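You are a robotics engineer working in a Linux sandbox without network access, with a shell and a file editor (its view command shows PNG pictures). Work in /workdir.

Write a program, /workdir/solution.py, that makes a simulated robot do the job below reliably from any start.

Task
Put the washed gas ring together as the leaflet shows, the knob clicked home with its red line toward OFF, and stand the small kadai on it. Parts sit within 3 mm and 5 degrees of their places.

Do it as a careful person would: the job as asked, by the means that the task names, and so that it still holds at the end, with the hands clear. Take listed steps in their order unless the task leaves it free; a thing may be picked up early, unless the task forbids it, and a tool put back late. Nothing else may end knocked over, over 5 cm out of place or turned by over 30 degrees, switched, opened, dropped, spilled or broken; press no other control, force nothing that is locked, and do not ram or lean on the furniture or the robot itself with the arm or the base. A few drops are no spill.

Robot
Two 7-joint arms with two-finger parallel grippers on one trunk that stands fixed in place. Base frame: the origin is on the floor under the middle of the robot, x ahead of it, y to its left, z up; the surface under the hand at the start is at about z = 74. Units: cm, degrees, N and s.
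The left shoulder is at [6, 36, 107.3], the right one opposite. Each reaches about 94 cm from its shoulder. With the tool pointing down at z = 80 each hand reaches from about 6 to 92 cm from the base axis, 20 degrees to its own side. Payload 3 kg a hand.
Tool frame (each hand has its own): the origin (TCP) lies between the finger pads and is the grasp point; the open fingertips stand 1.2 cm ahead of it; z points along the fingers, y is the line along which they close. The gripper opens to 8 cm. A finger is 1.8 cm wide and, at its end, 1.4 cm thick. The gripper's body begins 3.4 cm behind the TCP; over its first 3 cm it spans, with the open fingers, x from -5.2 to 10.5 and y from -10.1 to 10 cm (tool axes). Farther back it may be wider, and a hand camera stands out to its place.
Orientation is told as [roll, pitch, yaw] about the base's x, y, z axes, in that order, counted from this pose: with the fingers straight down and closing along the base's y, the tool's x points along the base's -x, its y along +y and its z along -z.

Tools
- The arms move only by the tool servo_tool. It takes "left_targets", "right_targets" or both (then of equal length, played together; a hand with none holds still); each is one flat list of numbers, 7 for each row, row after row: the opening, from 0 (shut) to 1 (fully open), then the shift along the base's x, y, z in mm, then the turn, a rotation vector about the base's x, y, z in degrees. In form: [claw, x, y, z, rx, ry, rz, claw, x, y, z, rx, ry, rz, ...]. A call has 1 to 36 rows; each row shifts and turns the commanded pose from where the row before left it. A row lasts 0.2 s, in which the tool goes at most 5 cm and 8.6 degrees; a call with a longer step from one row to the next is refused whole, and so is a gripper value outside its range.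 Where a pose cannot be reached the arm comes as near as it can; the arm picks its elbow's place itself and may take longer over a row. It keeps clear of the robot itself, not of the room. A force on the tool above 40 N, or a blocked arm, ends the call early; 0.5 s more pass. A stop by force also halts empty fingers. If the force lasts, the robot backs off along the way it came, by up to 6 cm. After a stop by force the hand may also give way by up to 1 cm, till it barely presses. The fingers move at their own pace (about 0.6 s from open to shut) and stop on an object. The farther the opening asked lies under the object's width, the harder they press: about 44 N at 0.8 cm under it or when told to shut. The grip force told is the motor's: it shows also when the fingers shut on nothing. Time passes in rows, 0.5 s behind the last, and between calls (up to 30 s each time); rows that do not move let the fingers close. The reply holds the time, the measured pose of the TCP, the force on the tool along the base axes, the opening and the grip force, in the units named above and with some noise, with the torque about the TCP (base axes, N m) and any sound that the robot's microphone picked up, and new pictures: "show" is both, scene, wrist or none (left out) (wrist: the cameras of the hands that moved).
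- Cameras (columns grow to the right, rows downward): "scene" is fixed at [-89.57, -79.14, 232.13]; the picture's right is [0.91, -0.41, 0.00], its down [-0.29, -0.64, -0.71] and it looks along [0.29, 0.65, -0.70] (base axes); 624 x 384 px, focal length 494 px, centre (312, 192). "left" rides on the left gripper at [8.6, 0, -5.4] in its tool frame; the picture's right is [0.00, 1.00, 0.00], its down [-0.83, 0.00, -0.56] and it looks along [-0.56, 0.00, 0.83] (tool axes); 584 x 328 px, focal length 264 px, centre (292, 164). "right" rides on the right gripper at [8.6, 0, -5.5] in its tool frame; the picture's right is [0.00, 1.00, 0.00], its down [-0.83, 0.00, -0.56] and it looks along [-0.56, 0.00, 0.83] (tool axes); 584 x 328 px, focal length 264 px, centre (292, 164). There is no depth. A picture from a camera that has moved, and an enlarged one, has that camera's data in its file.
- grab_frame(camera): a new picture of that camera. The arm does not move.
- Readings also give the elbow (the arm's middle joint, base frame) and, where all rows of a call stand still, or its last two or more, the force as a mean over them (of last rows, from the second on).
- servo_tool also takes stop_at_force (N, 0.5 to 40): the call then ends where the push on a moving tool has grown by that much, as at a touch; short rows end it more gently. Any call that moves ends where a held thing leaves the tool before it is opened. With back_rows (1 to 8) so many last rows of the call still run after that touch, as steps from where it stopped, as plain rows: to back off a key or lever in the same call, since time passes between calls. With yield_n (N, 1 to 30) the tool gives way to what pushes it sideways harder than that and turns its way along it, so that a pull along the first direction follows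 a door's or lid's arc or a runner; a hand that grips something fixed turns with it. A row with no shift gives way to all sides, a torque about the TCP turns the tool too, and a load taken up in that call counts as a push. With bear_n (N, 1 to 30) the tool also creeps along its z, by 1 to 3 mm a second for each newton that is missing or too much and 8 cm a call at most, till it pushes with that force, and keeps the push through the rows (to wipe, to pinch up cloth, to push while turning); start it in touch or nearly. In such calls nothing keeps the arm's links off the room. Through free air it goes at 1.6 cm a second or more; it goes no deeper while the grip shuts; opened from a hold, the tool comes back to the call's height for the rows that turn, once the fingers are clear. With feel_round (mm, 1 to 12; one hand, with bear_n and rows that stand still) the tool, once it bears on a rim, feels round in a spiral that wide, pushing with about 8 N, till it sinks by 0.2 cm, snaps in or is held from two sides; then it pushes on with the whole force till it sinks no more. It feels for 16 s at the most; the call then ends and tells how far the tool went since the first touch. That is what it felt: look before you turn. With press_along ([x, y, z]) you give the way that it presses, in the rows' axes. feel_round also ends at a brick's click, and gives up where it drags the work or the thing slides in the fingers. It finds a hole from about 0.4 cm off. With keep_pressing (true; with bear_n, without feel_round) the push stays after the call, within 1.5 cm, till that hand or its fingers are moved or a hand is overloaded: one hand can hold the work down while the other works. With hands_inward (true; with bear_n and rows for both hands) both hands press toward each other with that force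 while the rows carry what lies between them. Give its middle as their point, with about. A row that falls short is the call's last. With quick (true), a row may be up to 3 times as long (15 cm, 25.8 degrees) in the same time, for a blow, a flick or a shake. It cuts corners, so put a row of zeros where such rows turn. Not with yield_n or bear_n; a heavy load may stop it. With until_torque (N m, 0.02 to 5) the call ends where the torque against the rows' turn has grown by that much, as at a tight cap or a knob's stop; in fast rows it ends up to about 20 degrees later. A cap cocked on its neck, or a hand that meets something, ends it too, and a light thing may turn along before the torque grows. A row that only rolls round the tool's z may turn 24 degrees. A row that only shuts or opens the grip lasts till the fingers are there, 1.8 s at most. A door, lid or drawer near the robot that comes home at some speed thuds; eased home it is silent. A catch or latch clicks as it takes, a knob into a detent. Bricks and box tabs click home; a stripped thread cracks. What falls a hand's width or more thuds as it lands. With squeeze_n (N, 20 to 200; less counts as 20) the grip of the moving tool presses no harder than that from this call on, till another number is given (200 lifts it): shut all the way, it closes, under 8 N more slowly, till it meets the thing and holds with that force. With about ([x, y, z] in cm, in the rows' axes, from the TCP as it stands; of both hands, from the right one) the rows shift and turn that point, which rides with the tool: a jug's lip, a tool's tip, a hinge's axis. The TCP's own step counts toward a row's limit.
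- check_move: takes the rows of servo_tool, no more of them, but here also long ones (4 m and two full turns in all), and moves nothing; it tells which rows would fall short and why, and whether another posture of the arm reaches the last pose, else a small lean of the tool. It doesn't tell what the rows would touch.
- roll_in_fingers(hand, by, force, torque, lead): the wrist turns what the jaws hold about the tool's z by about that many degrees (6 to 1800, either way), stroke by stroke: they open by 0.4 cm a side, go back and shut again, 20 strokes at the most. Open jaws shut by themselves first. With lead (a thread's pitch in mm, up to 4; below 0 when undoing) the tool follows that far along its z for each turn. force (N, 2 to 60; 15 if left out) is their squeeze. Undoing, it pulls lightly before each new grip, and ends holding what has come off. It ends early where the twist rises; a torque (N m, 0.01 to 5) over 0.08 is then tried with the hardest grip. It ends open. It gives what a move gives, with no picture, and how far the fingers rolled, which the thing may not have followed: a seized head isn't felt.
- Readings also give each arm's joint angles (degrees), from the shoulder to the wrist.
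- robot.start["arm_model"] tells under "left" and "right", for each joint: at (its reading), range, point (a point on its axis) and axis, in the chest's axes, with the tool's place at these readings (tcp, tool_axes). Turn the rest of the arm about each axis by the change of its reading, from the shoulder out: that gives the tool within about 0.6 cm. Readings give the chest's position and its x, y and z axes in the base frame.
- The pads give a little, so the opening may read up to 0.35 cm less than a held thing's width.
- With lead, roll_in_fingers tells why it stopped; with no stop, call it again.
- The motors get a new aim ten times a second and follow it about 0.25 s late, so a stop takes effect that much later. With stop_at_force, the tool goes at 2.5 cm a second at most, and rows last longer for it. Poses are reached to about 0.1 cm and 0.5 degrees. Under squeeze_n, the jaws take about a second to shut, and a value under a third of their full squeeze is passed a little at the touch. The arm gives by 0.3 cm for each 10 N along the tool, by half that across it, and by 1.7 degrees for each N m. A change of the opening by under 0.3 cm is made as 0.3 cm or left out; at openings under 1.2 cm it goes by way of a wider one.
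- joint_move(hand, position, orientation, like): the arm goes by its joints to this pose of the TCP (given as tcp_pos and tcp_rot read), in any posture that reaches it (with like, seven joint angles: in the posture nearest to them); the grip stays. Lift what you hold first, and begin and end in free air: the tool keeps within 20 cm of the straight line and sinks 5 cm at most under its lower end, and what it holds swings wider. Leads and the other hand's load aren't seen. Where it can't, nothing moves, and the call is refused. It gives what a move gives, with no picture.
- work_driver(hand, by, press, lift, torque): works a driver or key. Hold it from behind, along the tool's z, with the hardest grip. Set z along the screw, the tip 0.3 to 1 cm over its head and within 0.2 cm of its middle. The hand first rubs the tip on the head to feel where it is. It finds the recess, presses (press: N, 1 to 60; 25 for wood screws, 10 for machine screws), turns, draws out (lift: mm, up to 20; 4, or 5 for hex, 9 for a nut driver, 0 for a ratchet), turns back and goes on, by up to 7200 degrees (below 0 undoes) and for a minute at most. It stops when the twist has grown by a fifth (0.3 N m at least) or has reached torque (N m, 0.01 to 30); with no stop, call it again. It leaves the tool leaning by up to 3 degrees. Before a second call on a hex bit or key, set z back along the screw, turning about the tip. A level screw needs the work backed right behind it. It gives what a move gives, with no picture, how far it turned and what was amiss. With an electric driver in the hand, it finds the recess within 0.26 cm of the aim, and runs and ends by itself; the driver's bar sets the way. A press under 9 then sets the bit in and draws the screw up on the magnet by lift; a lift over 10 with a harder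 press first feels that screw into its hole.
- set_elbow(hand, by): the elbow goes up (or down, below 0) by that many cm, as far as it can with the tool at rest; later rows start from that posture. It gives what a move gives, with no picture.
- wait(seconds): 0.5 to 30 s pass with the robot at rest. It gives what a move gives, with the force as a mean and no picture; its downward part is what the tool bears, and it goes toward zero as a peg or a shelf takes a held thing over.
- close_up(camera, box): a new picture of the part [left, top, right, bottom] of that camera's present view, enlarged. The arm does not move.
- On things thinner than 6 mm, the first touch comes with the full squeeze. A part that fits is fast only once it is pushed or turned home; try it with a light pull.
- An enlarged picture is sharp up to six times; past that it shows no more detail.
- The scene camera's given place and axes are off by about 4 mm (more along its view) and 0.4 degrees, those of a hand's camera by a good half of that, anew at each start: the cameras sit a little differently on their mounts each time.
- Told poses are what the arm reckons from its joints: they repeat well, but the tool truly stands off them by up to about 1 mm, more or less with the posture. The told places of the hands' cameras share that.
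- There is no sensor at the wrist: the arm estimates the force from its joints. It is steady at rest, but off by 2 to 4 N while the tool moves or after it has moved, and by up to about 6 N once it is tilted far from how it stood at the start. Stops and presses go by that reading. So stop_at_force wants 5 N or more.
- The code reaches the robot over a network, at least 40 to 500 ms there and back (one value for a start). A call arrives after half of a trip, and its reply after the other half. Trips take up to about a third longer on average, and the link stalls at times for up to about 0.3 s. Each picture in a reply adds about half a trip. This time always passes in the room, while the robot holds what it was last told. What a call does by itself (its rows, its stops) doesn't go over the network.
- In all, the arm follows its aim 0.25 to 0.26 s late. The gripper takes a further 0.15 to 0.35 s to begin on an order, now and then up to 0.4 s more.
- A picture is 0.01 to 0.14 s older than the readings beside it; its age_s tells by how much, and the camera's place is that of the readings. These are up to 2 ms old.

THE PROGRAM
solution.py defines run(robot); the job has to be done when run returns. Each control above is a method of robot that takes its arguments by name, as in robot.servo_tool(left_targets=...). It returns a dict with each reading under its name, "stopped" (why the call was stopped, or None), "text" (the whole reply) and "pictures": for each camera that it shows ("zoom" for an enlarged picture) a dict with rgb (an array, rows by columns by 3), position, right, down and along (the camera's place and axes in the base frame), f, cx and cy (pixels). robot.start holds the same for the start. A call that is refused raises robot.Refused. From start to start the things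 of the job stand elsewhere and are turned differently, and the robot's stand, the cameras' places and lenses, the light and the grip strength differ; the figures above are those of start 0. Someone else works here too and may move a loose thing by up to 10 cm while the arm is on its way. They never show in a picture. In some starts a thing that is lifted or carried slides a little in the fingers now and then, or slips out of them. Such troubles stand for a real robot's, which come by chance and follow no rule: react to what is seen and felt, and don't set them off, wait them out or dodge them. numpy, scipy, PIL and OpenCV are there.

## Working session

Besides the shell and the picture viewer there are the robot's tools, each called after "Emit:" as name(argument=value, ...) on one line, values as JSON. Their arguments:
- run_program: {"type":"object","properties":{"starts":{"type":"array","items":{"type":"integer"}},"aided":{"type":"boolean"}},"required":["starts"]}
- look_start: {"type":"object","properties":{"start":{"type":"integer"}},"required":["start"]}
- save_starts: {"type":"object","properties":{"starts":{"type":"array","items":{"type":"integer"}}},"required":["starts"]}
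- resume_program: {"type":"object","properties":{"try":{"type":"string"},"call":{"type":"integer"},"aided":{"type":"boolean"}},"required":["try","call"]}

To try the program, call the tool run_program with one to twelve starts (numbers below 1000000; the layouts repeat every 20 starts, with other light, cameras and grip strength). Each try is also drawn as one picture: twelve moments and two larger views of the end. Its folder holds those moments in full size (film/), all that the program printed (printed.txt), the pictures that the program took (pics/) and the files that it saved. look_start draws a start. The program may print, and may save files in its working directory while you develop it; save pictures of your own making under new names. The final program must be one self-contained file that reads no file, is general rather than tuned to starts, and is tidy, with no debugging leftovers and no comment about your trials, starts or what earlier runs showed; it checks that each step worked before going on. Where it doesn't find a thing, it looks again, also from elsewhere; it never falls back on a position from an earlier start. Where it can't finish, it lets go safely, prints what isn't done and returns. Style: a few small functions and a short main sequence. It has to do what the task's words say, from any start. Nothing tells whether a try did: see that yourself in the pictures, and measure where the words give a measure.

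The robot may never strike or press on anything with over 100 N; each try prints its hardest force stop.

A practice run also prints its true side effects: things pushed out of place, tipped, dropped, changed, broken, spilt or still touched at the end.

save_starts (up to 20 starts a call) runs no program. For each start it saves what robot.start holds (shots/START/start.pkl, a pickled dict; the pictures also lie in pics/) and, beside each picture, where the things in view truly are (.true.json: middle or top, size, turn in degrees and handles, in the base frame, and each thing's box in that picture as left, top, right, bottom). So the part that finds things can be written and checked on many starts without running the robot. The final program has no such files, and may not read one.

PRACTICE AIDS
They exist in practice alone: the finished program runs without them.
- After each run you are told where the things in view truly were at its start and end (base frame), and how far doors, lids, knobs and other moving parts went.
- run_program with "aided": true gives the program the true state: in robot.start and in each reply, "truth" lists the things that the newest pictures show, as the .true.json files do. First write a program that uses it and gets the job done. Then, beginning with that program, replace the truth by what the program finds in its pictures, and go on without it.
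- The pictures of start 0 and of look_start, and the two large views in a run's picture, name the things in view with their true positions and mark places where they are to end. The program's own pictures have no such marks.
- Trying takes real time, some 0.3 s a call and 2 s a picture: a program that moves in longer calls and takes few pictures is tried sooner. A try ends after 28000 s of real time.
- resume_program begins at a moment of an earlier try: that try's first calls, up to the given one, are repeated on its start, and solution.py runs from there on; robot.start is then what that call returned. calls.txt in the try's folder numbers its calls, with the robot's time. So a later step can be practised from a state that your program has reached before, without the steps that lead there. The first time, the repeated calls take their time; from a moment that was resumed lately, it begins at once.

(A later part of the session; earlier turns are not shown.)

Emit:
run_program(starts=[0,1,5,8,10,11,14,15,16,17,18,19], aided=true)

```text
start 0: the program ran to its end; ended at 627 s after 412 calls; force stops 0; side effects: none; picture: runs/021_start0/film.png
truly, at the start (base frame, cm): single gas ring middle [50.4, 29.3, 78.2], turned -90.0 degrees; round drip tray middle [37.3, 66.0, 75.0], turned -90.0 degrees; grey burner base middle [41.3, 7.5, 75.5], turned -90.0 degrees; brass flame ring middle [34.3, 1.5, 75.0], turned -90.0 degrees; black burner top middle [41.4, -4.5, 75.1], turned -90.0 degrees; four prong pot rest middle [54.1, 57.2, 77.4], turned -90.0 degrees; small aluminium kadai middle [54.9, -1.2, 77.5], turned -90.0 degrees; teal drying tray middle [46.9, -1.3, 74.6], turned -90.0 degrees; yellow napkin middle [66.1, -30.9, 74.6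], its own corners [[58.7, -30.8, 74.1], [48.4, -40.4, 74.2], [67.1, -24.7, 74.2], [85.5, -24.3, 74.9]], 54% lying open
truly, at the end (base frame, cm): single gas ring middle [50.4, 29.3, 78.2], turned -90.0 degrees; round drip tray middle [53.2, 29.3, 80.6], turned -93.0 degrees; four prong pot rest middle [53.3, 29.4, 83.0], turned -90.0 degrees; small aluminium kadai middle [53.2, 29.5, 89.1], turned -89.0 degrees; black gas ring knob middle [40.6, 21.8, 81.5], turned -91.0 degrees; teal drying tray middle [46.9, -1.3, 74.6], turned -90.0 degrees; gas ring leaflet middle [77.7, 32.4, 87.3], turned -94.0 degrees
0.01 -0.23  0.2 ] yaw 0.1 truetilt 1
 605.0 #396    held [0.21 6.24 -5.79 | -16.2 9.5 31.2] was [-0.00 6.27 -5.86 | -16.0 10.4 32.3] w 0.29
 610.2 #400    see l o064 kadai score 0.84 vis 0.20 [55.52 25.35 91.63 | 0.4 -0.0 -0.6]  err [ 0.02 -0.05  0.13] yaw -0.6 truetilt 1
 610.2 #400    held [0.09 6.27 -5.76 | -15.8 9.8 31.9] was [0.21 6.24 -5.79 | -16.2 9.5 31.2] w 0.29
 610.2 #401    see l o065 stove score 0.73 vis 0.22 [40.76 25.21 79.95 | -0.0 0.1 -0.0]  err [ 0.16  0.11 -0.05] yaw -0.0 truetilt 0
 613.1 #404    see l o066 kadai score 0.84 vis 0.20 [53.28 29.46 89.15 | 0.1 0.2 0.2]  err [-0.02 -0.04  0.15] yaw -0.8 truetilt 0
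 619.7 #407    feel off [-0.07 -0.05  0.15] F [-0.5  0.7  2.7]
 621.6 #408    open 2.8 w 2.77 F [ 0.2 -0.8 -1.2]
 625.7 #412    see l o067 kadai score 0.67 vis 0.81 [53.19 29.53 85.94 | 0.0 -0.0 1.0]  err [-0.01  0.03 -0.06] yaw -0.0 truetilt 0
 625.7 #412 SEATED kadai [-0.17 0.11 0.01 | 0.0 -0.0 1.0] TRUE [0.01 0.19 0.  ] yaw 1 tilt 0
 625.7 #412 END cpu 27

start 1: the program ran to its end; ended at 392 s after 257 calls; force stops 0; side effects: none; picture: runs/021_start1/film.png
truly, at the start (base frame, cm): single gas ring middle [52.9, 17.3, 78.2], turned 92.0 degrees; round drip tray middle [35.8, 53.9, 75.0], turned -91.0 degrees; grey burner base middle [40.6, -2.6, 75.5], turned 111.0 degrees; brass flame ring middle [34.9, -10.8, 75.0], turned -88.0 degrees; black burner top middle [42.1, -16.6, 75.1], turned -88.0 degrees; four prong pot rest middle [52.5, 44.9, 77.4], turned -91.0 degrees; small aluminium kadai middle [55.9, -9.6, 77.5], turned -90.0 degrees; black gas ring knob middle [37.2, -25.2, 75.6], turned -12.0 degrees; gas ring leaflet middle [78.0, 18.0, 87.3], turned -90.0 degrees; teal drying tray middle [47.5, -13.2, 74.6], turned -88.0 degrees; blue drying tray middle [45.0, 48.6, 74.6], turned -91.0 degrees; yellow napkin middle [66.1, -41.0, 74.6], its own corners [[58.6, -40.8, 74.1], [48.4, -50.4, 74.2], [67.1, -34.8, 74.2], [85.5, -34.3, 74.9]], 54% lying open
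truly, at the end (base frame, cm): single gas ring middle [52.9, 17.3, 78.2], turned 92.0 degrees; round drip tray middle [50.0, 17.2, 80.6], turned -88.0 degrees; brass flame ring middle [49.9, 17.1, 83.5], turned -84.0 degrees; black burner top middle [47.8, 6.9, 80.7], turned -90.0 degrees; four prong pot rest middle [52.5, 44.9, 77.4], turned -91.0 degrees; small aluminium kadai middle [55.9, -9.6, 77.5], turned -90.0 degrees; black gas ring knob middle [59.5, 20.4, 81.2], turned -154.0 degrees; gas ring leaflet middle [78.0, 18.0, 87.3], turned -90.0 degrees; blue drying tray middle [45.0, 48.6, 74.6], turned -91.0 degrees; teal drying tray middle [47.5, -13.2, 74.6], turned -88.0 degrees
 the  None
 316.9 #218    ! servo_tool stopped in row 3 (right hand): the force on the tool changed by as much as was asked; the  None
 316.9 #218    feel off [-0.    0.09  0.63] F [-1.2  0.2  0. ]
 316.9 #218 SETBACK something is in the way at the burner top [47.8, 6.93, 82.28]
 318.0 #219    open 7.2 w 7.18 F [-1.4 -0.2  0.3]
 328.6 #224 grip knob left [37.20 -25.20 76.35 | 0.0 0.0 -79.5] seat [62.30 25.03 80.28 | 0.0 0.0 -87.9] clear 0.1
 336.8 #228    see l o036 knob score 0.73 vis 0.72 [37.24 -25.18 74.42 | 0.0 0.0 168.0]  err [0.04 0.02 0.02] yaw -0.0 truetilt 0
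 338.8 #231    see l o037 knob score 0.75 vis 0.72 [37.23 -25.16 74.41 | 0.0 0.0 167.6]  err [0.03 0.04 0.01] yaw -0.4 truetilt 0
 344.6 #233    open 0 w 2.74 F [ 0.  -0.3 -0.2]
 346.6 #236    see l o038 knob score 0.75 vis 0.57 [37.28 -25.15 76.38 | 0.6 0.1 167.6]  err [0.08 0.05 0.08] yaw -0.4 truetilt 0
 391.4 #257 DROP knob stack 3 at [-12.   -6.3  10.2] -> [-9.6 -3.   1.2] tilt 180 fresh True
 391.4 #257 END cpu 16

start 5: the program ran to its end; ended at 330 s after 186 calls; force stops 0; side effects: none; picture: runs/021_start5/film.png
truly, at the start (base frame, cm): single gas ring middle [42.9, 28.3, 78.2], turned -88.0 degrees; round drip tray middle [38.8, 68.0, 75.0], turned -91.0 degrees; grey burner base middle [41.9, 4.0, 75.5], turned 89.0 degrees; brass flame ring middle [33.8, 7.3, 75.0], turned 9.0 degrees; black burner top middle [40.8, -4.5, 75.1], turned -91.0 degrees; four prong pot rest middle [55.6, 59.0, 77.4], turned -91.0 degrees; small aluminium kadai middle [54.4, -1.6, 77.5], turned -91.0 degrees; black gas ring knob middle [39.8, -13.0, 75.6], turned -154.0 degrees; teal drying tray middle [46.4, -1.4, 74.6], turned -91.0 degrees; gas ring leaflet middle [78.0, 28.0, 87.3], turned -90.0 degrees; blue drying tray middle [48.0, 62.7, 74.6], turned -91.0 degrees
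truly, at the end (base frame, cm): single gas ring middle [42.9, 28.3, 78.2], turned -88.0 degrees; round drip tray middle [45.6, 28.3, 80.6], turned -123.0 degrees; grey burner base middle [43.9, 9.4, 75.5], turned -87.0 degrees; brass flame ring middle [36.8, 11.8, 75.8], turned 8.0 degrees; black burner top middle [45.0, 24.0, 81.5], turned 69.0 degrees; four prong pot rest middle [55.6, 59.0, 77.4], turned -91.0 degrees; small aluminium kadai middle [54.4, -1.6, 77.5], turned -91.0 degrees; black gas ring knob middle [44.6, -8.7, 75.6], turned -159.0 degrees; teal drying tray middle [46.4, -1.4, 74.6], turned -91.0 degrees; yellow napkin middle [66.1, -31.0, 74.6], its own corners [[58.6, -30.8, 74.1], [48.4, -40.4, 74.2], [67.1, -24.8, 74.2], [85.5, -24.3, 74.9]], 54% lying open; blue drying tray middle [48.0, 62.7, 74.6], turned -91.0 degrees
 see l o017 burner top score 0.81 vis 0.70 [40.80 -4.57 74.34 | -0.0 -0.0 1.1]  err [-0.   -0.07 -0.06] yaw 0.0 truetilt 0
 258.1 #149    see l o018 burner top score 0.80 vis 0.70 [40.81 -4.57 74.33 | -0.0 -0.0 1.8]  err [ 0.01 -0.07 -0.07] yaw 0.0 truetilt 0
 264.6 #151    open 0 w 5.77 F [-0.7 -0.5 -0.1]
 266.7 #154    see l o019 burner top score 0.70 vis 0.62 [40.84 -4.53 76.32 | -0.0 -0.6 2.1]  err [ 0.04 -0.03 -0.08] yaw 0.0 truetilt 0
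 272.3 #156    ! servo_tool  thud
 310.0 #174 DROP burner top stack 1 at [-1.2 -7.4 11.6] -> [-0.7 -4.3  1.5] tilt 167 fresh True
 316.0 #177 grip knob right [39.80 -13.00 76.35 | 0.0 0.0 3.5] seat [33.17 20.46 80.29 | 0.0 0.0 91.7] clear 0.4
 322.1 #181    see r o020 knob score 0.73 vis 0.73 [39.79 -13.01 74.36 | 0.0 -0.0 26.4]  err [-0.01 -0.01 -0.04] yaw 0.4 truetilt 0
 324.5 #183    NOT FOUND knob 0.06 o021
 324.5 #183 SETBACK the knob has been moved [39.72, -13.06, 79.81]
 326.2 #184    open 4.8 w 4.8 F [-1.2  0.3  0.9]
 329.8 #186 END cpu 10

start 8: the program ran to its end; ended at 361 s after 202 calls; force stops 0; side effects: gr crown was dropped, not set down; gr cap was dropped, not set down; picture: runs/021_start8/film.png
truly, at the start (base frame, cm): single gas ring middle [50.8, 14.0, 78.2], turned -83.0 degrees; round drip tray middle [35.9, 49.4, 75.0], turned -88.0 degrees; grey burner base middle [41.9, -7.2, 75.5], turned -87.0 degrees; brass flame ring middle [34.5, -12.2, 75.0], turned -97.0 degrees; black burner top middle [42.5, -19.2, 75.1], turned -87.0 degrees; four prong pot rest middle [53.1, 41.3, 77.4], turned -88.0 degrees; small aluminium kadai middle [55.8, -15.4, 77.5], turned -87.0 degrees; black gas ring knob middle [32.2, -34.3, 75.2], turned -89.0 degrees; gas ring leaflet middle [78.0, 13.0, 87.3], turned -90.0 degrees; teal drying tray middle [47.8, -15.8, 74.6], turned -87.0 degrees; blue drying tray middle [45.3, 44.6, 74.6], turned -88.0 degrees; yellow napkin middle [66.1, -45.9, 74.6], its own corners [[58.7, -45.8, 74.1], [48.4, -55.4, 74.2], [67.1, -39.7, 74.2], [85.5, -39.3, 74.9]], 54% lying open
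truly, at the end (base frame, cm): single gas ring middle [50.8, 14.0, 78.2], turned -83.0 degrees; round drip tray middle [53.5, 14.3, 80.6], turned -83.0 degrees; grey burner base middle [53.5, 14.3, 82.3], turned -84.0 degrees; brass flame ring middle [43.2, -5.5, 75.0], turned 135.0 degrees; black burner top middle [49.6, -5.0, 75.1], turned -86.0 degrees; four prong pot rest middle [53.1, 41.3, 77.4], turned -88.0 degrees; small aluminium kadai middle [55.8, -15.4, 77.5], turned -87.0 degrees; black gas ring knob middle [37.5, -13.4, 75.6], turned -85.0 degrees; teal drying tray middle [47.8, -15.8, 74.6], turned -87.0 degrees; blue drying tray middle [45.3, 44.6, 74.6], turned -88.0 degrees
 [ 0.8 -0.9  1. ]
 246.6 #147    see r o023 burner top score 0.69 vis 0.65 [42.45 -19.23 76.36 | 0.3 -0.9 1.8]  err [-0.05  0.07 -0.04] yaw 0.0 truetilt 0
 252.3 #149    ! servo_tool  thud
 294.8 #168 DROP burner top stack 2 at [ -8.3 -17.8   9.9] -> [ -6.2 -18.7  -4.9] tilt 0 fresh True
 294.8 #169 grip knob right [32.20 -34.30 75.95 | 0.0 0.0 68.5] seat [41.92 5.41 80.28 | 0.0 0.0 96.8] clear 2.0
 301.3 #173    see r o024 knob score 0.78 vis 0.72 [32.19 -34.26 73.94 | 0.0 -0.0 91.0]  err [-0.01  0.04 -0.06] yaw -0.0 truetilt 0
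 304.0 #176    see r o025 knob score 0.76 vis 0.72 [32.18 -34.26 73.94 | -0.0 -0.0 90.9]  err [-0.02  0.04 -0.06] yaw -0.1 truetilt 0
 310.4 #178    open 0 w 2.77 F [ 1.2 -1.   1.6]
 312.6 #181    see r o026 knob score 0.70 vis 0.57 [32.20 -34.30 75.90 | -0.3 -0.1 90.6]  err [-0.1 -0.  -0.1] yaw -0.4 truetilt 0
 318.6 #183    ! servo_tool  thud
 360.7 #202 DROP knob stack 2 at [-19.  -24.7   9. ] -> [-19.2 -25.7  -4.4] tilt 0 fresh True
 360.7 #202 END cpu 11

start 10: the program ran to its end; ended at 333 s after 185 calls; force stops 0; side effects: none; picture: runs/021_start10/film.png
truly, at the start (base frame, cm): single gas ring middle [54.0, 22.9, 78.2], turned -84.0 degrees; round drip tray middle [46.7, 60.5, 75.0], turned -93.0 degrees; grey burner base middle [51.9, 2.9, 75.5], turned -90.0 degrees; brass flame ring middle [44.9, -3.1, 75.0], turned -90.0 degrees; black burner top middle [51.9, -9.1, 75.1], turned -90.0 degrees; four prong pot rest middle [63.0, 50.9, 77.4], turned -93.0 degrees; small aluminium kadai middle [65.4, -5.9, 77.5], turned -90.0 degrees; black gas ring knob middle [43.7, -16.5, 75.6], turned -4.0 degrees; teal drying tray middle [57.4, -5.9, 74.6], turned -90.0 degrees; gas ring leaflet middle [87.5, 19.7, 87.3], turned -92.0 degrees; blue drying tray middle [55.6, 54.9, 74.6], turned -93.0 degrees
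truly, at the end (base frame, cm): single gas ring middle [54.0, 22.9, 78.2], turned -84.0 degrees; round drip tray middle [56.8, 23.3, 80.6], turned -81.0 degrees; grey burner base middle [54.0, 11.4, 81.1], turned -86.0 degrees; brass flame ring middle [50.7, 14.3, 81.7], turned -95.0 degrees; black burner top middle [55.6, 17.7, 81.4], turned -86.0 degrees; small aluminium kadai middle [66.0, -5.5, 77.5], turned -91.0 degrees; black gas ring knob middle [45.0, 14.5, 81.6], turned -80.0 degrees; teal drying tray middle [58.0, -5.3, 74.6], turned -91.0 degrees; gas ring leaflet middle [87.5, 19.7, 87.3], turned -92.0 degrees
-0.1 -1.1 1.8]  err [ 0.03  0.05 -0.07] yaw 0.0 truetilt 0
 266.5 #151 DROP burner top stack 1 at [-1.7 -7.2 11.6] -> [-1.7 -5.4  1.4] tilt 15 fresh True
 266.5 #152 grip knob left [43.70 -16.50 76.35 | 0.0 0.0 -26.5] seat [44.95 14.50 80.28 | 0.0 0.0 95.6] clear -0.1
 272.2 #156    see l o019 knob score 0.72 vis 0.72 [43.71 -16.53 74.31 | 0.0 0.0 176.4]  err [ 0.01 -0.03 -0.09] yaw 0.4 truetilt 0
 274.7 #159    see l o020 knob score 0.69 vis 0.72 [43.72 -16.47 74.31 | 0.0 0.0 176.3]  err [ 0.02  0.03 -0.09] yaw 0.3 truetilt 0
 279.2 #160    feel off [-0.01 -0.06  0.2 ] F [-1.2  2.1  6.6]
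 281.2 #161    open 0 w 2.75 F [-1.4 -0.8  7. ]
 283.4 #164    see l o021 knob score 0.68 vis 0.59 [43.60 -16.49 76.07 | -0.1 0.4 176.4]  err [-0.1   0.01 -0.03] yaw -1.6 truetilt 0
 283.4 #164    held [-0.00 0.00 -2.11 | 0.2 0.3 -157.3] was [-0.00 -0.00 -1.95 | 0.0 0.0 -157.5] w 2.74
 332.5 #185 DROP knob stack 1 at [-12.7  -7.9  10.4] -> [-12.5  -7.5   1.6] tilt 0 fresh True
 332.5 #185 END cpu 11

start 11: the program ran to its end; ended at 307 s after 176 calls; force stops 0; side effects: none; picture: runs/021_start11/film.png
truly, at the start (base frame, cm): single gas ring middle [45.5, 13.2, 78.2], turned 101.0 degrees; round drip tray middle [38.0, 49.9, 75.0], turned -93.0 degrees; grey burner base middle [42.5, -9.0, 75.5], turned -95.0 degrees; brass flame ring middle [35.0, -14.4, 75.0], turned -95.0 degrees; black burner top middle [41.5, -21.0, 75.1], turned -95.0 degrees; four prong pot rest middle [54.4, 40.3, 77.4], turned -93.0 degrees; small aluminium kadai middle [55.2, -18.9, 77.5], turned -95.0 degrees; black gas ring knob middle [34.6, -28.3, 75.6], turned 110.0 degrees; teal drying tray middle [47.2, -18.2, 74.6], turned -95.0 degrees; gas ring leaflet middle [78.0, 13.0, 87.3], turned -90.0 degrees; yellow napkin middle [66.1, -45.9, 74.6], its own corners [[58.7, -45.8, 74.1], [48.4, -55.4, 74.2], [67.1, -39.7, 74.2], [85.5, -39.3, 74.9]], 54% lying open; blue drying tray middle [47.0, 44.3, 74.6], turned -93.0 degrees
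truly, at the end (base frame, cm): single gas ring middle [45.5, 13.2, 78.2], turned 101.0 degrees; round drip tray middle [32.7, 13.6, 80.6], turned -106.0 degrees; grey burner base middle [37.8, 11.8, 81.9], turned -89.0 degrees; brass flame ring middle [39.4, -5.0, 75.7], turned 107.0 degrees; black burner top middle [43.1, 17.3, 81.0], turned -70.0 degrees; four prong pot rest middle [54.4, 40.3, 77.4], turned -93.0 degrees; small aluminium kadai middle [55.2, -18.9, 77.5], turned -95.0 degrees; black gas ring knob middle [37.2, -13.2, 75.6], turned -57.0 degrees; teal drying tray middle [47.2, -18.2, 74.6], turned -95.0 degrees; blue drying tray middle [47.0, 44.3, 74.6], turned -93.0 degrees
]  err [-0.04  0.03 -0.05] yaw 0.0 truetilt 0
 201.0 #119    open 0 w 5.8 F [0.  1.3 2.4]
 203.0 #122    see r o012 burner top score 0.65 vis 0.60 [41.50 -21.07 76.42 | 0.2 -0.9 -4.4]  err [-0.    0.03  0.02] yaw 0.0 truetilt 0
 247.4 #142 DROP burner top stack 0 at [-0.2 -0.1 13.2] -> [-1.4 -4.7  1. ] tilt 8 fresh True
 247.4 #143 grip knob left [34.60 -28.30 76.35 | 0.0 0.0 -92.5] seat [53.62 22.12 80.30 | -0.0 -0.0 -79.6] clear 1.0
 253.0 #147    see l o013 knob score 0.70 vis 0.73 [34.63 -28.32 74.40 | -0.0 -0.0 -70.5]  err [ 0.03 -0.02  0.  ] yaw -0.5 truetilt 0
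 254.9 #150    see l o014 knob score 0.64 vis 0.72 [34.61 -28.31 74.38 | -0.0 -0.0 -69.9]  err [ 0.01 -0.01 -0.02] yaw 0.1 truetilt 0
 260.7 #152    open 0 w 2.74 F [ 0.6 -1.3 -0.1]
 262.7 #155    see l o015 knob score 0.65 vis 0.57 [34.64 -28.36 76.41 | -1.0 -0.8 -69.7]  err [0.04 0.04 0.01] yaw 0.3 truetilt 0
 306.5 #176 DROP knob stack 0 at [ 2.5 17.4  8.2] -> [10.  24.3 -4.4] tilt 180 fresh True
 306.5 #176 END cpu 9

start 14: the program ran to its end; ended at 271 s after 170 calls; force stops 0; side effects: none; picture: runs/021_start14/film.png
truly, at the start (base frame, cm): single gas ring middle [43.6, 8.5, 78.2], turned -88.0 degrees; round drip tray middle [37.4, 43.7, 75.0], turned -90.0 degrees; grey burner base middle [42.0, -11.9, 75.5], turned -88.0 degrees; brass flame ring middle [35.3, -18.2, 75.0], turned -88.0 degrees; black burner top middle [42.5, -23.9, 75.1], turned -88.0 degrees; four prong pot rest middle [54.2, 34.9, 77.4], turned -90.0 degrees; small aluminium kadai middle [55.9, -20.1, 77.5], turned -88.0 degrees; black gas ring knob middle [37.1, -39.3, 75.2], turned 36.0 degrees; gas ring leaflet middle [77.9, 13.0, 87.3], turned -90.0 degrees; yellow napkin middle [66.1, -50.9, 74.6], its own corners [[58.7, -50.8, 74.1], [48.4, -60.4, 74.2], [67.1, -44.7, 74.2], [85.5, -44.3, 74.9]], 54% lying open; teal drying tray middle [47.9, -20.5, 74.6], turned -88.0 degrees; blue drying tray middle [46.6, 38.5, 74.6], turned -90.0 degrees
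truly, at the end (base frame, cm): single gas ring middle [43.6, 8.5, 78.2], turned -88.0 degrees; round drip tray middle [46.4, 8.5, 80.6], turned -87.0 degrees; grey burner base middle [44.2, 0.0, 81.7], turned 64.0 degrees; brass flame ring middle [38.9, -9.6, 75.5], turned -87.0 degrees; black burner top middle [44.6, -7.8, 75.7], turned -84.0 degrees; four prong pot rest middle [54.2, 34.9, 77.4], turned -90.0 degrees; small aluminium kadai middle [55.9, -20.1, 77.5], turned -88.0 degrees; black gas ring knob middle [34.5, -2.4, 81.2], turned -81.0 degrees; teal drying tray middle [47.9, -20.5, 74.6], turned -88.0 degrees; blue drying tray middle [46.6, 38.5, 74.6], turned -90.0 degrees; gas ring leaflet middle [77.9, 13.0, 87.3], turned -90.0 degrees
 167.6 #112    open 0 w 5.81 F [-2.1  1.3 -0.4]
 169.6 #115    see r o016 burner top score 0.67 vis 0.62 [42.49 -23.86 76.31 | 0.5 -0.6 -2.2]  err [-0.01  0.04 -0.09] yaw 0.0 truetilt 0
 173.8 #117    ! servo_tool  thud
 211.3 #136 DROP burner top stack 1 at [ -2.7 -18.    9.2] -> [ -2.4 -16.3  -4.3] tilt 22 fresh True
 211.3 #137 grip knob right [37.10 -39.30 75.95 | 0.0 0.0 103.5] seat [34.13 0.69 80.29 | 0.0 0.0 91.9] clear 2.0
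 216.2 #141    see r o017 knob score 0.83 vis 0.72 [37.15 -39.28 74.00 | -0.0 0.0 -144.7]  err [0.05 0.02 0.  ] yaw -0.7 truetilt 0
 218.0 #144    see r o018 knob score 0.85 vis 0.72 [37.12 -39.28 73.99 | 0.0 0.0 -143.6]  err [ 0.02  0.02 -0.01] yaw 0.4 truetilt 0
 223.7 #146    open 0 w 2.74 F [-2.1 -1.   0.2]
 225.7 #149    see r o019 knob score 0.79 vis 0.57 [37.12 -39.25 75.97 | -0.6 0.3 -143.4]  err [ 0.02  0.05 -0.03] yaw 0.6 truetilt 0
 271.2 #170 DROP knob stack 1 at [-12.3 -10.3  10. ] -> [-12.3 -10.6   1.2] tilt 0 fresh True
 271.2 #170 END cpu 10

start 15: the program ran to its end; ended at 518 s after 301 calls; force stops 0; side effects: gr cap was dropped, not set down; gr crown was dropped, not set down; picture: runs/021_start15/film.png
truly, at the start (base frame, cm): single gas ring middle [60.1, 24.1, 78.2], turned -91.0 degrees; round drip tray middle [53.8, 62.5, 75.0], turned -91.0 degrees; grey burner base middle [52.3, 3.8, 75.5], turned -144.0 degrees; brass flame ring middle [49.5, -4.2, 75.0], turned -90.0 degrees; black burner top middle [56.5, -10.2, 75.1], turned -90.0 degrees; four prong pot rest middle [70.4, 53.3, 77.4], turned -91.0 degrees; small aluminium kadai middle [70.0, -7.0, 77.5], turned -90.0 degrees; black gas ring knob middle [54.8, -24.5, 75.2], turned -60.0 degrees; teal drying tray middle [62.0, -7.0, 74.6], turned -90.0 degrees; yellow napkin middle [81.1, -36.0, 74.6], its own corners [[73.6, -35.8, 74.1], [63.4, -45.4, 74.2], [82.1, -29.8, 74.2], [100.5, -29.3, 74.9]], 54% lying open
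truly, at the end (base frame, cm): single gas ring middle [60.1, 24.1, 78.2], turned -91.0 degrees; round drip tray middle [62.8, 24.0, 80.6], turned -94.0 degrees; grey burner base middle [62.9, 24.0, 82.3], turned -122.0 degrees; brass flame ring middle [62.9, 23.9, 83.5], turned -88.0 degrees; black burner top middle [63.0, 23.9, 84.2], turned -97.0 degrees; four prong pot rest middle [68.8, 36.2, 81.0], turned -89.0 degrees; small aluminium kadai middle [70.0, -7.0, 77.5], turned -90.0 degrees; black gas ring knob middle [50.8, 17.2, 82.1], turned -81.0 degrees; teal drying tray middle [62.0, -7.0, 74.6], turned -90.0 degrees; gas ring leaflet middle [92.7, 23.5, 87.3], turned -90.0 degrees
45    see l o041 pot rest score 0.77 vis 0.55 [70.41 53.31 76.30 | 0.3 0.1 44.0]  err [ 0.01  0.01 -0.  ] yaw -0.0 truetilt 0
 442.5 #265 DROP pot rest stack 4 at [-1.1 19.3 12.7] -> [ 5.6 12.4  1. ] tilt 32 fresh True
 449.0 #268 grip knob right [54.80 -24.50 75.95 | 0.0 0.0 97.5] seat [50.19 16.70 80.27 | 0.0 0.0 88.8] clear 2.0
 455.8 #272    see r o042 knob score 0.77 vis 0.72 [54.77 -24.37 73.97 | -0.0 -0.0 120.4]  err [-0.03  0.13 -0.03] yaw 0.4 truetilt 0
 458.3 #275    see r o043 knob score 0.77 vis 0.72 [54.78 -24.40 73.93 | -0.0 -0.0 120.2]  err [-0.02  0.1  -0.07] yaw 0.2 truetilt 0
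 465.1 #277    open 0 w 2.75 F [0.2 0.3 2. ]
 467.3 #280    see r o044 knob score 0.71 vis 0.56 [54.81 -24.46 75.97 | -0.6 -0.9 120.5]  err [ 0.01  0.04 -0.03] yaw 0.5 truetilt 0
 467.3 #280    held [-0.07 -0.00 -1.83 | -0.8 -1.2 22.8] was [0.00 0.00 -1.95 | 0.0 0.0 22.5] w 2.75
 517.8 #301 DROP knob stack 4 at [-12.4  -7.2  10.1] -> [-12.   -7.    2.1] tilt 41 fresh True
 517.8 #301 END cpu 18

start 16: the program ran to its end; ended at 240 s after 137 calls; force stops 0; side effects: none; picture: runs/021_start16/film.png
truly, at the start (base frame, cm): single gas ring middle [48.2, 23.2, 78.2], turned -82.0 degrees; round drip tray middle [36.8, 62.7, 75.0], turned -91.0 degrees; grey burner base middle [41.1, 1.0, 75.5], turned -88.0 degrees; brass flame ring middle [33.8, 1.4, 75.0], turned 94.0 degrees; black burner top middle [41.6, -10.9, 75.1], turned -88.0 degrees; four prong pot rest middle [53.5, 53.7, 77.4], turned -91.0 degrees; small aluminium kadai middle [55.0, -7.2, 77.5], turned -88.0 degrees; black gas ring knob middle [37.6, -19.3, 75.6], turned 44.0 degrees; gas ring leaflet middle [78.3, 21.0, 87.3], turned -88.0 degrees; yellow napkin middle [66.1, -35.9, 74.6], its own corners [[58.7, -35.8, 74.1], [48.4, -45.4, 74.2], [67.1, -29.7, 74.2], [85.5, -29.3, 74.9]], 54% lying open; teal drying tray middle [47.0, -7.5, 74.6], turned -88.0 degrees
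truly, at the end (base frame, cm): single gas ring middle [48.2, 23.2, 78.2], turned -82.0 degrees; round drip tray middle [39.5, 50.8, 75.6], turned -109.0 degrees; grey burner base middle [47.9, 16.4, 81.1], turned -84.0 degrees; black burner top middle [44.6, -2.4, 75.1], turned -86.0 degrees; four prong pot rest middle [53.5, 53.7, 77.4], turned -91.0 degrees; small aluminium kadai middle [55.0, -7.2, 77.5], turned -88.0 degrees; black gas ring knob middle [42.8, -13.1, 75.6], turned 52.0 degrees; teal drying tray middle [47.0, -7.5, 74.6], turned -88.0 degrees; yellow napkin middle [66.1, -35.9, 74.6], its own corners [[58.7, -35.8, 74.1], [48.4, -45.4, 74.2], [67.1, -29.7, 74.2], [85.5, -29.3, 74.9]], 54% lying open
10 burner top score 0.77 vis 0.72 [41.58 -11.01 74.33 | -0.0 -0.0 2.0]  err [-0.02 -0.11 -0.07] yaw 0.0 truetilt 0
 166.1 #99    see l o011 burner top score 0.76 vis 0.72 [41.56 -11.00 74.36 | -0.0 -0.0 1.6]  err [-0.04 -0.1  -0.04] yaw 0.0 truetilt 0
 172.2 #101    open 0 w 5.76 F [0.8 0.3 0.6]
 174.2 #104    see l o012 burner top score 0.67 vis 0.63 [41.60 -10.95 76.39 | -0.0 -1.2 1.5]  err [-0.   -0.05 -0.01] yaw 0.0 truetilt 0
 178.8 #106    ! servo_tool  thud
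 217.9 #125 DROP burner top stack 0 at [ -9.7 -23.3   8.2] -> [ -9.7 -24.7  -4.9] tilt 0 fresh True
 225.1 #128 grip knob left [37.60 -19.30 76.35 | 0.0 0.0 -23.5] seat [39.47 14.30 80.30 | -0.0 -0.0 97.5] clear -0.1
 232.9 #132    see l o013 knob score 0.66 vis 0.72 [37.51 -19.40 74.38 | -0.0 0.0 -135.9]  err [-0.09 -0.1  -0.02] yaw 0.1 truetilt 0
 235.2 #134    NOT FOUND knob 0.04 o014
 235.2 #134 SETBACK the knob has been moved [37.51, -19.38, 79.79]
 236.7 #135    open 4.8 w 4.75 F [-0.4 -1.1  1.1]
 240.2 #137 END cpu 9

start 17: the program ran to its end; ended at 262 s after 153 calls; force stops 0; side effects: none; picture: runs/021_start17/film.png
truly, at the start (base frame, cm): single gas ring middle [47.0, 12.0, 78.2], turned -84.0 degrees; grey burner base middle [41.2, -8.5, 75.5], turned -89.0 degrees; black burner top middle [34.2, -15.4, 75.1], turned 4.0 degrees; four prong pot rest middle [54.0, 39.1, 77.4], turned -86.0 degrees; small aluminium kadai middle [54.8, -17.0, 77.5], turned -89.0 degrees; black gas ring knob middle [44.1, -33.0, 75.2], turned -38.0 degrees; teal drying tray middle [46.8, -17.1, 74.6], turned -89.0 degrees; yellow napkin middle [66.1, -45.9, 74.6], its own corners [[58.7, -45.8, 74.1], [48.4, -55.4, 74.2], [67.1, -39.7, 74.2], [85.5, -39.3, 74.9]], 54% lying open; gas ring leaflet middle [78.3, 14.7, 87.3], turned -86.0 degrees; blue drying tray middle [46.2, 42.2, 74.6], turned -86.0 degrees
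truly, at the end (base frame, cm): single gas ring middle [47.0, 12.0, 78.2], turned -84.0 degrees; round drip tray middle [49.9, 12.4, 80.6], turned -81.0 degrees; grey burner base middle [49.8, 1.6, 81.1], turned 60.0 degrees; black burner top middle [43.5, 2.8, 80.7], turned -40.0 degrees; four prong pot rest middle [54.0, 39.1, 77.4], turned -86.0 degrees; small aluminium kadai middle [54.8, -17.0, 77.5], turned -89.0 degrees; black gas ring knob middle [38.0, 3.5, 81.6], turned -89.0 degrees; teal drying tray middle [46.8, -17.1, 74.6], turned -89.0 degrees; gas ring leaflet middle [78.3, 14.7, 87.3], turned -86.0 degrees; blue drying tray middle [46.2, 42.2, 74.6], turned -86.0 degrees
t 0
 151.1 #96    open 0 w 5.76 F [-0.4 -0.4 -0.8]
 153.2 #99    see r o015 burner top score 0.75 vis 0.65 [34.29 -15.38 76.39 | -0.7 -0.5 92.3]  err [ 0.09  0.02 -0.01] yaw 0.0 truetilt 0
 158.8 #101    ! servo_tool  thud
 198.5 #119 DROP burner top stack 1 at [-1.3 -1.9 12.8] -> [-7.3 -8.8  0.7] tilt 180 fresh True
 198.5 #120 grip knob right [44.10 -33.00 75.95 | 0.0 0.0 74.5] seat [38.11 3.49 80.28 | 0.0 0.0 96.0] clear -0.1
 203.8 #124    see r o016 knob score 0.72 vis 0.73 [44.16 -32.95 74.00 | -0.0 -0.0 143.3]  err [ 0.06  0.05 -0.  ] yaw 1.3 truetilt 0
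 206.1 #127    see r o017 knob score 0.75 vis 0.73 [44.16 -32.94 73.94 | -0.0 0.0 144.6]  err [ 0.06  0.06 -0.06] yaw 2.6 truetilt 0
 212.3 #129    open 0 w 2.76 F [-0.6 -1.1 -0.2]
 214.3 #132    see r o018 knob score 0.71 vis 0.56 [44.17 -33.02 75.96 | -1.5 -0.1 144.7]  err [-0.03 -0.02  0.06] yaw 2.7 truetilt 0
 261.9 #153 DROP knob stack 1 at [-12.4  -7.4  10.2] -> [-12.7  -7.5   1.6] tilt 0 fresh True
 261.9 #153 END cpu 10

start 18: the program ran to its end; ended at 394 s after 200 calls; force stops 0; side effects: none; picture: runs/021_start18/film.png
truly, at the start (base frame, cm): single gas ring middle [48.9, 27.1, 78.2], turned -90.0 degrees; round drip tray middle [37.5, 66.0, 75.0], turned -91.0 degrees; grey burner base middle [35.0, 8.9, 75.5], turned -31.0 degrees; brass flame ring middle [34.5, 0.8, 75.0], turned -90.0 degrees; black burner top middle [41.5, -5.2, 75.1], turned -90.0 degrees; four prong pot rest middle [54.1, 56.8, 77.4], turned -91.0 degrees; small aluminium kadai middle [55.0, -2.0, 77.5], turned -90.0 degrees; black gas ring knob middle [45.0, -19.4, 75.2], turned 137.0 degrees; teal drying tray middle [47.0, -2.0, 74.6], turned -90.0 degrees; gas ring leaflet middle [77.2, 28.0, 87.3], turned -88.0 degrees; blue drying tray middle [46.6, 60.6, 74.6], turned -91.0 degrees; yellow napkin middle [66.1, -30.9, 74.6], its own corners [[58.7, -30.8, 74.1], [48.4, -40.4, 74.2], [67.1, -24.7, 74.2], [85.5, -24.3, 74.9]], 54% lying open
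truly, at the end (base frame, cm): single gas ring middle [48.9, 27.1, 78.2], turned -90.0 degrees; round drip tray middle [51.7, 27.0, 80.6], turned -91.0 degrees; grey burner base middle [51.7, 27.1, 82.3], turned -28.0 degrees; brass flame ring middle [41.2, 10.8, 75.7], turned -90.0 degrees; black burner top middle [49.6, 16.5, 80.7], turned 70.0 degrees; four prong pot rest middle [54.1, 56.8, 77.4], turned -91.0 degrees; small aluminium kadai middle [55.0, -2.0, 77.5], turned -90.0 degrees; black gas ring knob middle [38.8, 11.5, 78.1], turned 37.0 degrees; teal drying tray middle [47.0, -2.0, 74.6], turned -90.0 degrees; blue drying tray middle [46.6, 60.6, 74.6], turned -91.0 degrees; gas ring leaflet middle [77.2, 28.0, 87.3], turned -88.0 degrees
   0.06 -0.02] yaw 0.0 truetilt 0
 268.1 #143    open 0 w 5.76 F [-1.3  1.2  1.1]
 270.4 #146    see l o023 burner top score 0.72 vis 0.60 [41.60 -5.10 76.41 | -0.1 -1.1 -0.6]  err [ 0.1  -0.    0.01] yaw 0.0 truetilt 0
 319.4 #166 DROP burner top stack 2 at [-0.5 -2.  12.7] -> [ -2.1 -10.6   0.7] tilt 180 fresh True
 319.4 #167 grip knob left [45.00 -19.40 75.95 | 0.0 0.0 -110.5] seat [39.07 19.58 80.29 | 0.0 0.0 90.0] clear 1.1
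 326.7 #171    see l o024 knob score 0.80 vis 0.73 [44.96 -19.34 73.96 | 0.0 -0.0 -43.2]  err [-0.04  0.06 -0.04] yaw -0.2 truetilt 0
 329.9 #174    see l o025 knob score 0.80 vis 0.73 [45.00 -19.35 73.95 | 0.0 -0.0 -43.1]  err [ 0.    0.05 -0.05] yaw -0.1 truetilt 0
 337.5 #176    open 0 w 2.74 F [-1.2  1.1 -0.3]
 339.8 #179    see l o026 knob score 0.60 vis 0.56 [45.03 -19.32 76.02 | -0.2 0.2 -43.3]  err [0.03 0.08 0.02] yaw -0.3 truetilt 0
 393.3 #200 DROP knob stack 2 at [-12.3  -8.9  10.1] -> [-12.9 -15.6  -1.9] tilt 93 fresh True
 393.3 #200 END cpu 12

start 19: the program ran to its end; ended at 0 s after 1 calls; force stops 0; side effects: none; picture: runs/021_start19/film.png
truly, at the start (base frame, cm): single gas ring middle [53.5, 23.4, 78.2], turned -86.0 degrees; round drip tray middle [42.2, 59.0, 75.0], turned -93.0 degrees; grey burner base middle [40.9, 3.1, 75.5], turned 80.0 degrees; brass flame ring middle [39.5, -4.2, 75.0], turned -90.0 degrees; black burner top middle [46.5, -10.2, 75.1], turned -90.0 degrees; four prong pot rest middle [58.5, 49.3, 77.4], turned -93.0 degrees; small aluminium kadai middle [59.6, -2.8, 77.5], turned -90.0 degrees; black gas ring knob middle [34.4, -24.1, 75.2], turned -32.0 degrees; teal drying tray middle [52.0, -7.0, 74.6], turned -90.0 degrees; blue drying tray middle [51.1, 53.3, 74.6], turned -93.0 degrees; yellow napkin middle [71.1, -35.9, 74.6], its own corners [[63.7, -35.8, 74.1], [53.4, -45.4, 74.2], [72.1, -29.7, 74.2], [90.5, -29.3, 74.9]], 54% lying open; gas ring leaflet middle [82.9, 26.0, 87.3], turned -86.0 degrees
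truly, at the end (base frame, cm): single gas ring middle [53.5, 23.4, 78.2], turned -86.0 degrees; round drip tray middle [42.2, 59.0, 75.0], turned -93.0 degrees; grey burner base middle [40.9, 3.1, 75.5], turned 80.0 degrees; brass flame ring middle [39.5, -4.2, 75.0], turned -90.0 degrees; black burner top middle [46.5, -10.2, 75.1], turned -90.0 degrees; four prong pot rest middle [58.5, 49.3, 77.4], turned -93.0 degrees; small aluminium kadai middle [59.6, -2.8, 77.5], turned -90.0 degrees; black gas ring knob middle [34.4, -24.1, 75.2], turned -32.0 degrees; teal drying tray middle [52.0, -7.0, 74.6], turned -90.0 degrees; blue drying tray middle [51.1, 53.3, 74.6], turned -93.0 degrees; yellow napkin middle [71.1, -35.9, 74.6], its own corners [[63.7, -35.8, 74.1], [53.4, -45.4, 74.2], [72.1, -29.7, 74.2], [90.5, -29.3, 74.9]], 54% lying open; gas ring leaflet middle [82.9, 26.0, 87.3], turned -86.0 degrees
    ~~~~~~~~~^^
  File "solution.py", line 551, in park
    self.travel(place, 102)
    ~~~~~~~~~~~^^^^^^^^^^^^
  File "solution.py", line 514, in travel
    self.move(target)
    ~~~~~~~~~^^^^^^^^
  File "solution.py", line 502, in move
    reply = self.play(self.rows(self.pose, target, [*(time * time * (3 - 2 * time)), 1]))
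  File "solution.py", line 946, in _pl
    r=_play(h,rows,**k)
  File "solution.py", line 490, in play
    reply = self.read(self.robot.servo_tool(**self.targets(rows[first:first + 36]), **options))
                      ~~~~~~~~~~~~~~~~~~~~~^^^^^^^^^^^^^^^^^^^^^^^^^^^^^^^^^^^^^^^^^^^^^^^^^^^
  File "solution.py", line 899, in f
    r=getattr(s._r,n)(**k); _truth(r); _S['t']=r.get('t',_S['t']); _S['calls']+=1
           ~~~~~~~~~~~~^^
Refused: 1.00125 is not a number from 0 to 1
   0.0 #0 END cpu 0
```

```bash
cd /workdir; grep -h -E "DROP|SETBACK|Error" runs/021_*/printed.txt | cut -d' ' -f3- | sed 's/^ *[0-9.]* *#[0-9]* //; s/^#[0-9]* //; s/fresh True//' | sort | cut -c1-100
```

```text
DROP burner base stack 0 at [ 0.1  0.7 10.8] -> [ 4.8 -0.2  1.9] tilt 12 
DROP burner base stack 0 at [-4.5 -7.4  9.1] -> [-4.  -6.5  1.1] tilt 0 
DROP burner base stack 1 at [ -2.2 -12.2   8.6] -> [ -2.2 -18.9  -4.5] tilt 180 
DROP burner base stack 1 at [ -4.  -11.5   8.1] -> [ -3.9 -11.5   1.1] tilt 0 
DROP burner base stack 1 at [ -6.9 -10.1   8.5] -> [ -7.6 -11.1   1.1] tilt 0 
DROP burner base stack 1 at [ 0.   0.  10.8] -> [-0.  -0.1  2.3] tilt 0 
DROP burner base stack 1 at [ 0.  -0.  10.9] -> [-0.   0.   2.3] tilt 0 
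DROP burner base stack 1 at [ 0.  -0.1 10.9] -> [0.  0.  2.3] tilt 0 
DROP burner base stack 1 at [-0.6 -2.6 10.3] -> [-2.5 -8.5  1.7] tilt 154 
DROP burner base stack 1 at [-1.3 -2.5 10.4] -> [-1.5 -9.4  1.6] tilt 160 
DROP burner base stack 1 at [2.7 5.  9.7] -> [2.4 4.8 1.9] tilt 13 
DROP burner top stack 0 at [ -9.7 -23.3   8.2] -> [ -9.7 -24.7  -4.9] tilt 0 
DROP burner top stack 0 at [-0.2 -0.1 13.2] -> [-1.4 -4.7  1. ] tilt 8 
DROP burner top stack 1 at [ -2.7 -18.    9.2] -> [ -2.4 -16.3  -4.3] tilt 22 
DROP burner top stack 1 at [-1.2 -7.4 11.6] -> [-0.7 -4.3  1.5] tilt 167 
DROP burner top stack 1 at [-1.3 -1.9 12.8] -> [-7.3 -8.8  0.7] tilt 180 
DROP burner top stack 1 at [-1.7 -7.2 11.6] -> [-1.7 -5.4  1.4] tilt 15 
DROP burner top stack 2 at [ -8.3 -17.8   9.9] -> [ -6.2 -18.7  -4.9] tilt 0 
DROP burner top stack 2 at [-0.5 -2.  12.7] -> [ -2.1 -10.6   0.7] tilt 180 
DROP burner top stack 3 at [ -3.8 -23.    9.5] -> [ -3.9 -23.4  -4.9] tilt 0 
DROP burner top stack 3 at [ 0.1 -0.1 13.2] -> [-0.1 -0.   4.2] tilt 0 
DROP burner top stack 3 at [ 2.9 11.  11.3] -> [ 2.6 10.1  0.7] tilt 0 
DROP drip tray stack 0 at [ 4.8 -2.7  6.7] -> [ 4.9 -2.7  1.9] tilt 14 
DROP drip tray stack 0 at [-5.6 29.5  6.3] -> [-5.4 27.3 -4.5] tilt 4 
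DROP flame ring stack 0 at [ 7.  14.2  8.5] -> [ 6.3 16.6 -4.3] tilt 167 
DROP flame ring stack 0 at [-6.  -5.9 10.4] -> [-4.8 -4.   2. ] tilt 29 
DROP flame ring stack 1 at [ -8.1 -14.3   8.7] -> [-6.4 -8.8  1.9] tilt 27 
DROP flame ring stack 1 at [ -8.6 -18.5   7.9] -> [ -8.2 -18.   -4.5] tilt 10 
DROP flame ring stack 1 at [ -9.7 -16.2   7.2] -> [ -9.2 -16.3  -4.2] tilt 16 
DROP flame ring stack 2 at [ -9.6 -21.1   8.3] -> [ -8.8 -19.6  -4.4] tilt 10 
DROP flame ring stack 2 at [ 6.1 10.3 10.3] -> [5.1 8.5 1.2] tilt 12 
DROP flame ring stack 2 at [-0.  -0.  12.3] -> [ 0.  -0.1  3.5] tilt 0 
DROP flame ring stack 2 at [-10.7 -16.4   8.8] -> [-10.5 -16.3  -4.3] tilt 14 
DROP flame ring stack 2 at [-12.3 -13.5   9.3] -> [-12.2 -17.9  -4.5] tilt 171 
DROP kadai stack 6 at [ -2.2 -19.7  14. ] -> [  5.  -24.2  -2.4] tilt 0 
DROP knob stack 0 at [ 2.5 17.4  8.2] -> [10.  24.3 -4.4] tilt 180 
DROP knob stack 1 at [-12.3 -10.3  10. ] -> [-12.3 -10.6   1.2] tilt 0 
DROP knob stack 1 at [-12.4  -7.4  10.2] -> [-12.7  -7.5   1.6] tilt 0 
DROP knob stack 1 at [-12.7  -7.9  10.4] -> [-12.5  -7.5   1.6] tilt 0 
DROP knob stack 2 at [-12.3  -8.9  10.1] -> [-12.9 -15.6  -1.9] tilt 93 
DROP knob stack 2 at [-19.  -24.7   9. ] -> [-19.2 -25.7  -4.4] tilt 0 
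DROP knob stack 3 at [-12.   -6.3  10.2] -> [-9.6 -3.   1.2] tilt 180 
DROP knob stack 4 at [-12.4  -7.2  10.1] -> [-12.   -7.    2.1] tilt 41 
DROP knob stack 5 at [-19.8 -37.3  10. ] -> [-19.4 -35.4  -4.4] tilt 0 
DROP pot rest stack 4 at [-1.1 19.3 12.7] -> [ 5.6 12.4  1. ] tilt 32 
DROP pot rest stack 4 at [-4.5  4.5 13.4] -> [-0.1 -0.1  3. ] tilt 0 
SETBACK something is in the way at the burner base [54.08, 11.35, 82.29]
SETBACK something is in the way at the burner top [47.8, 6.93, 82.28]
SETBACK something is in the way at the flame ring [33.56, -6.64, 76.55]
SETBACK the knob has been moved [37.51, -19.38, 79.79]
SETBACK the knob has been moved [39.72, -13.06, 79.81]
SETBACK the part has slipped out of the fingers [40.54, 46.04, 86.5]
```

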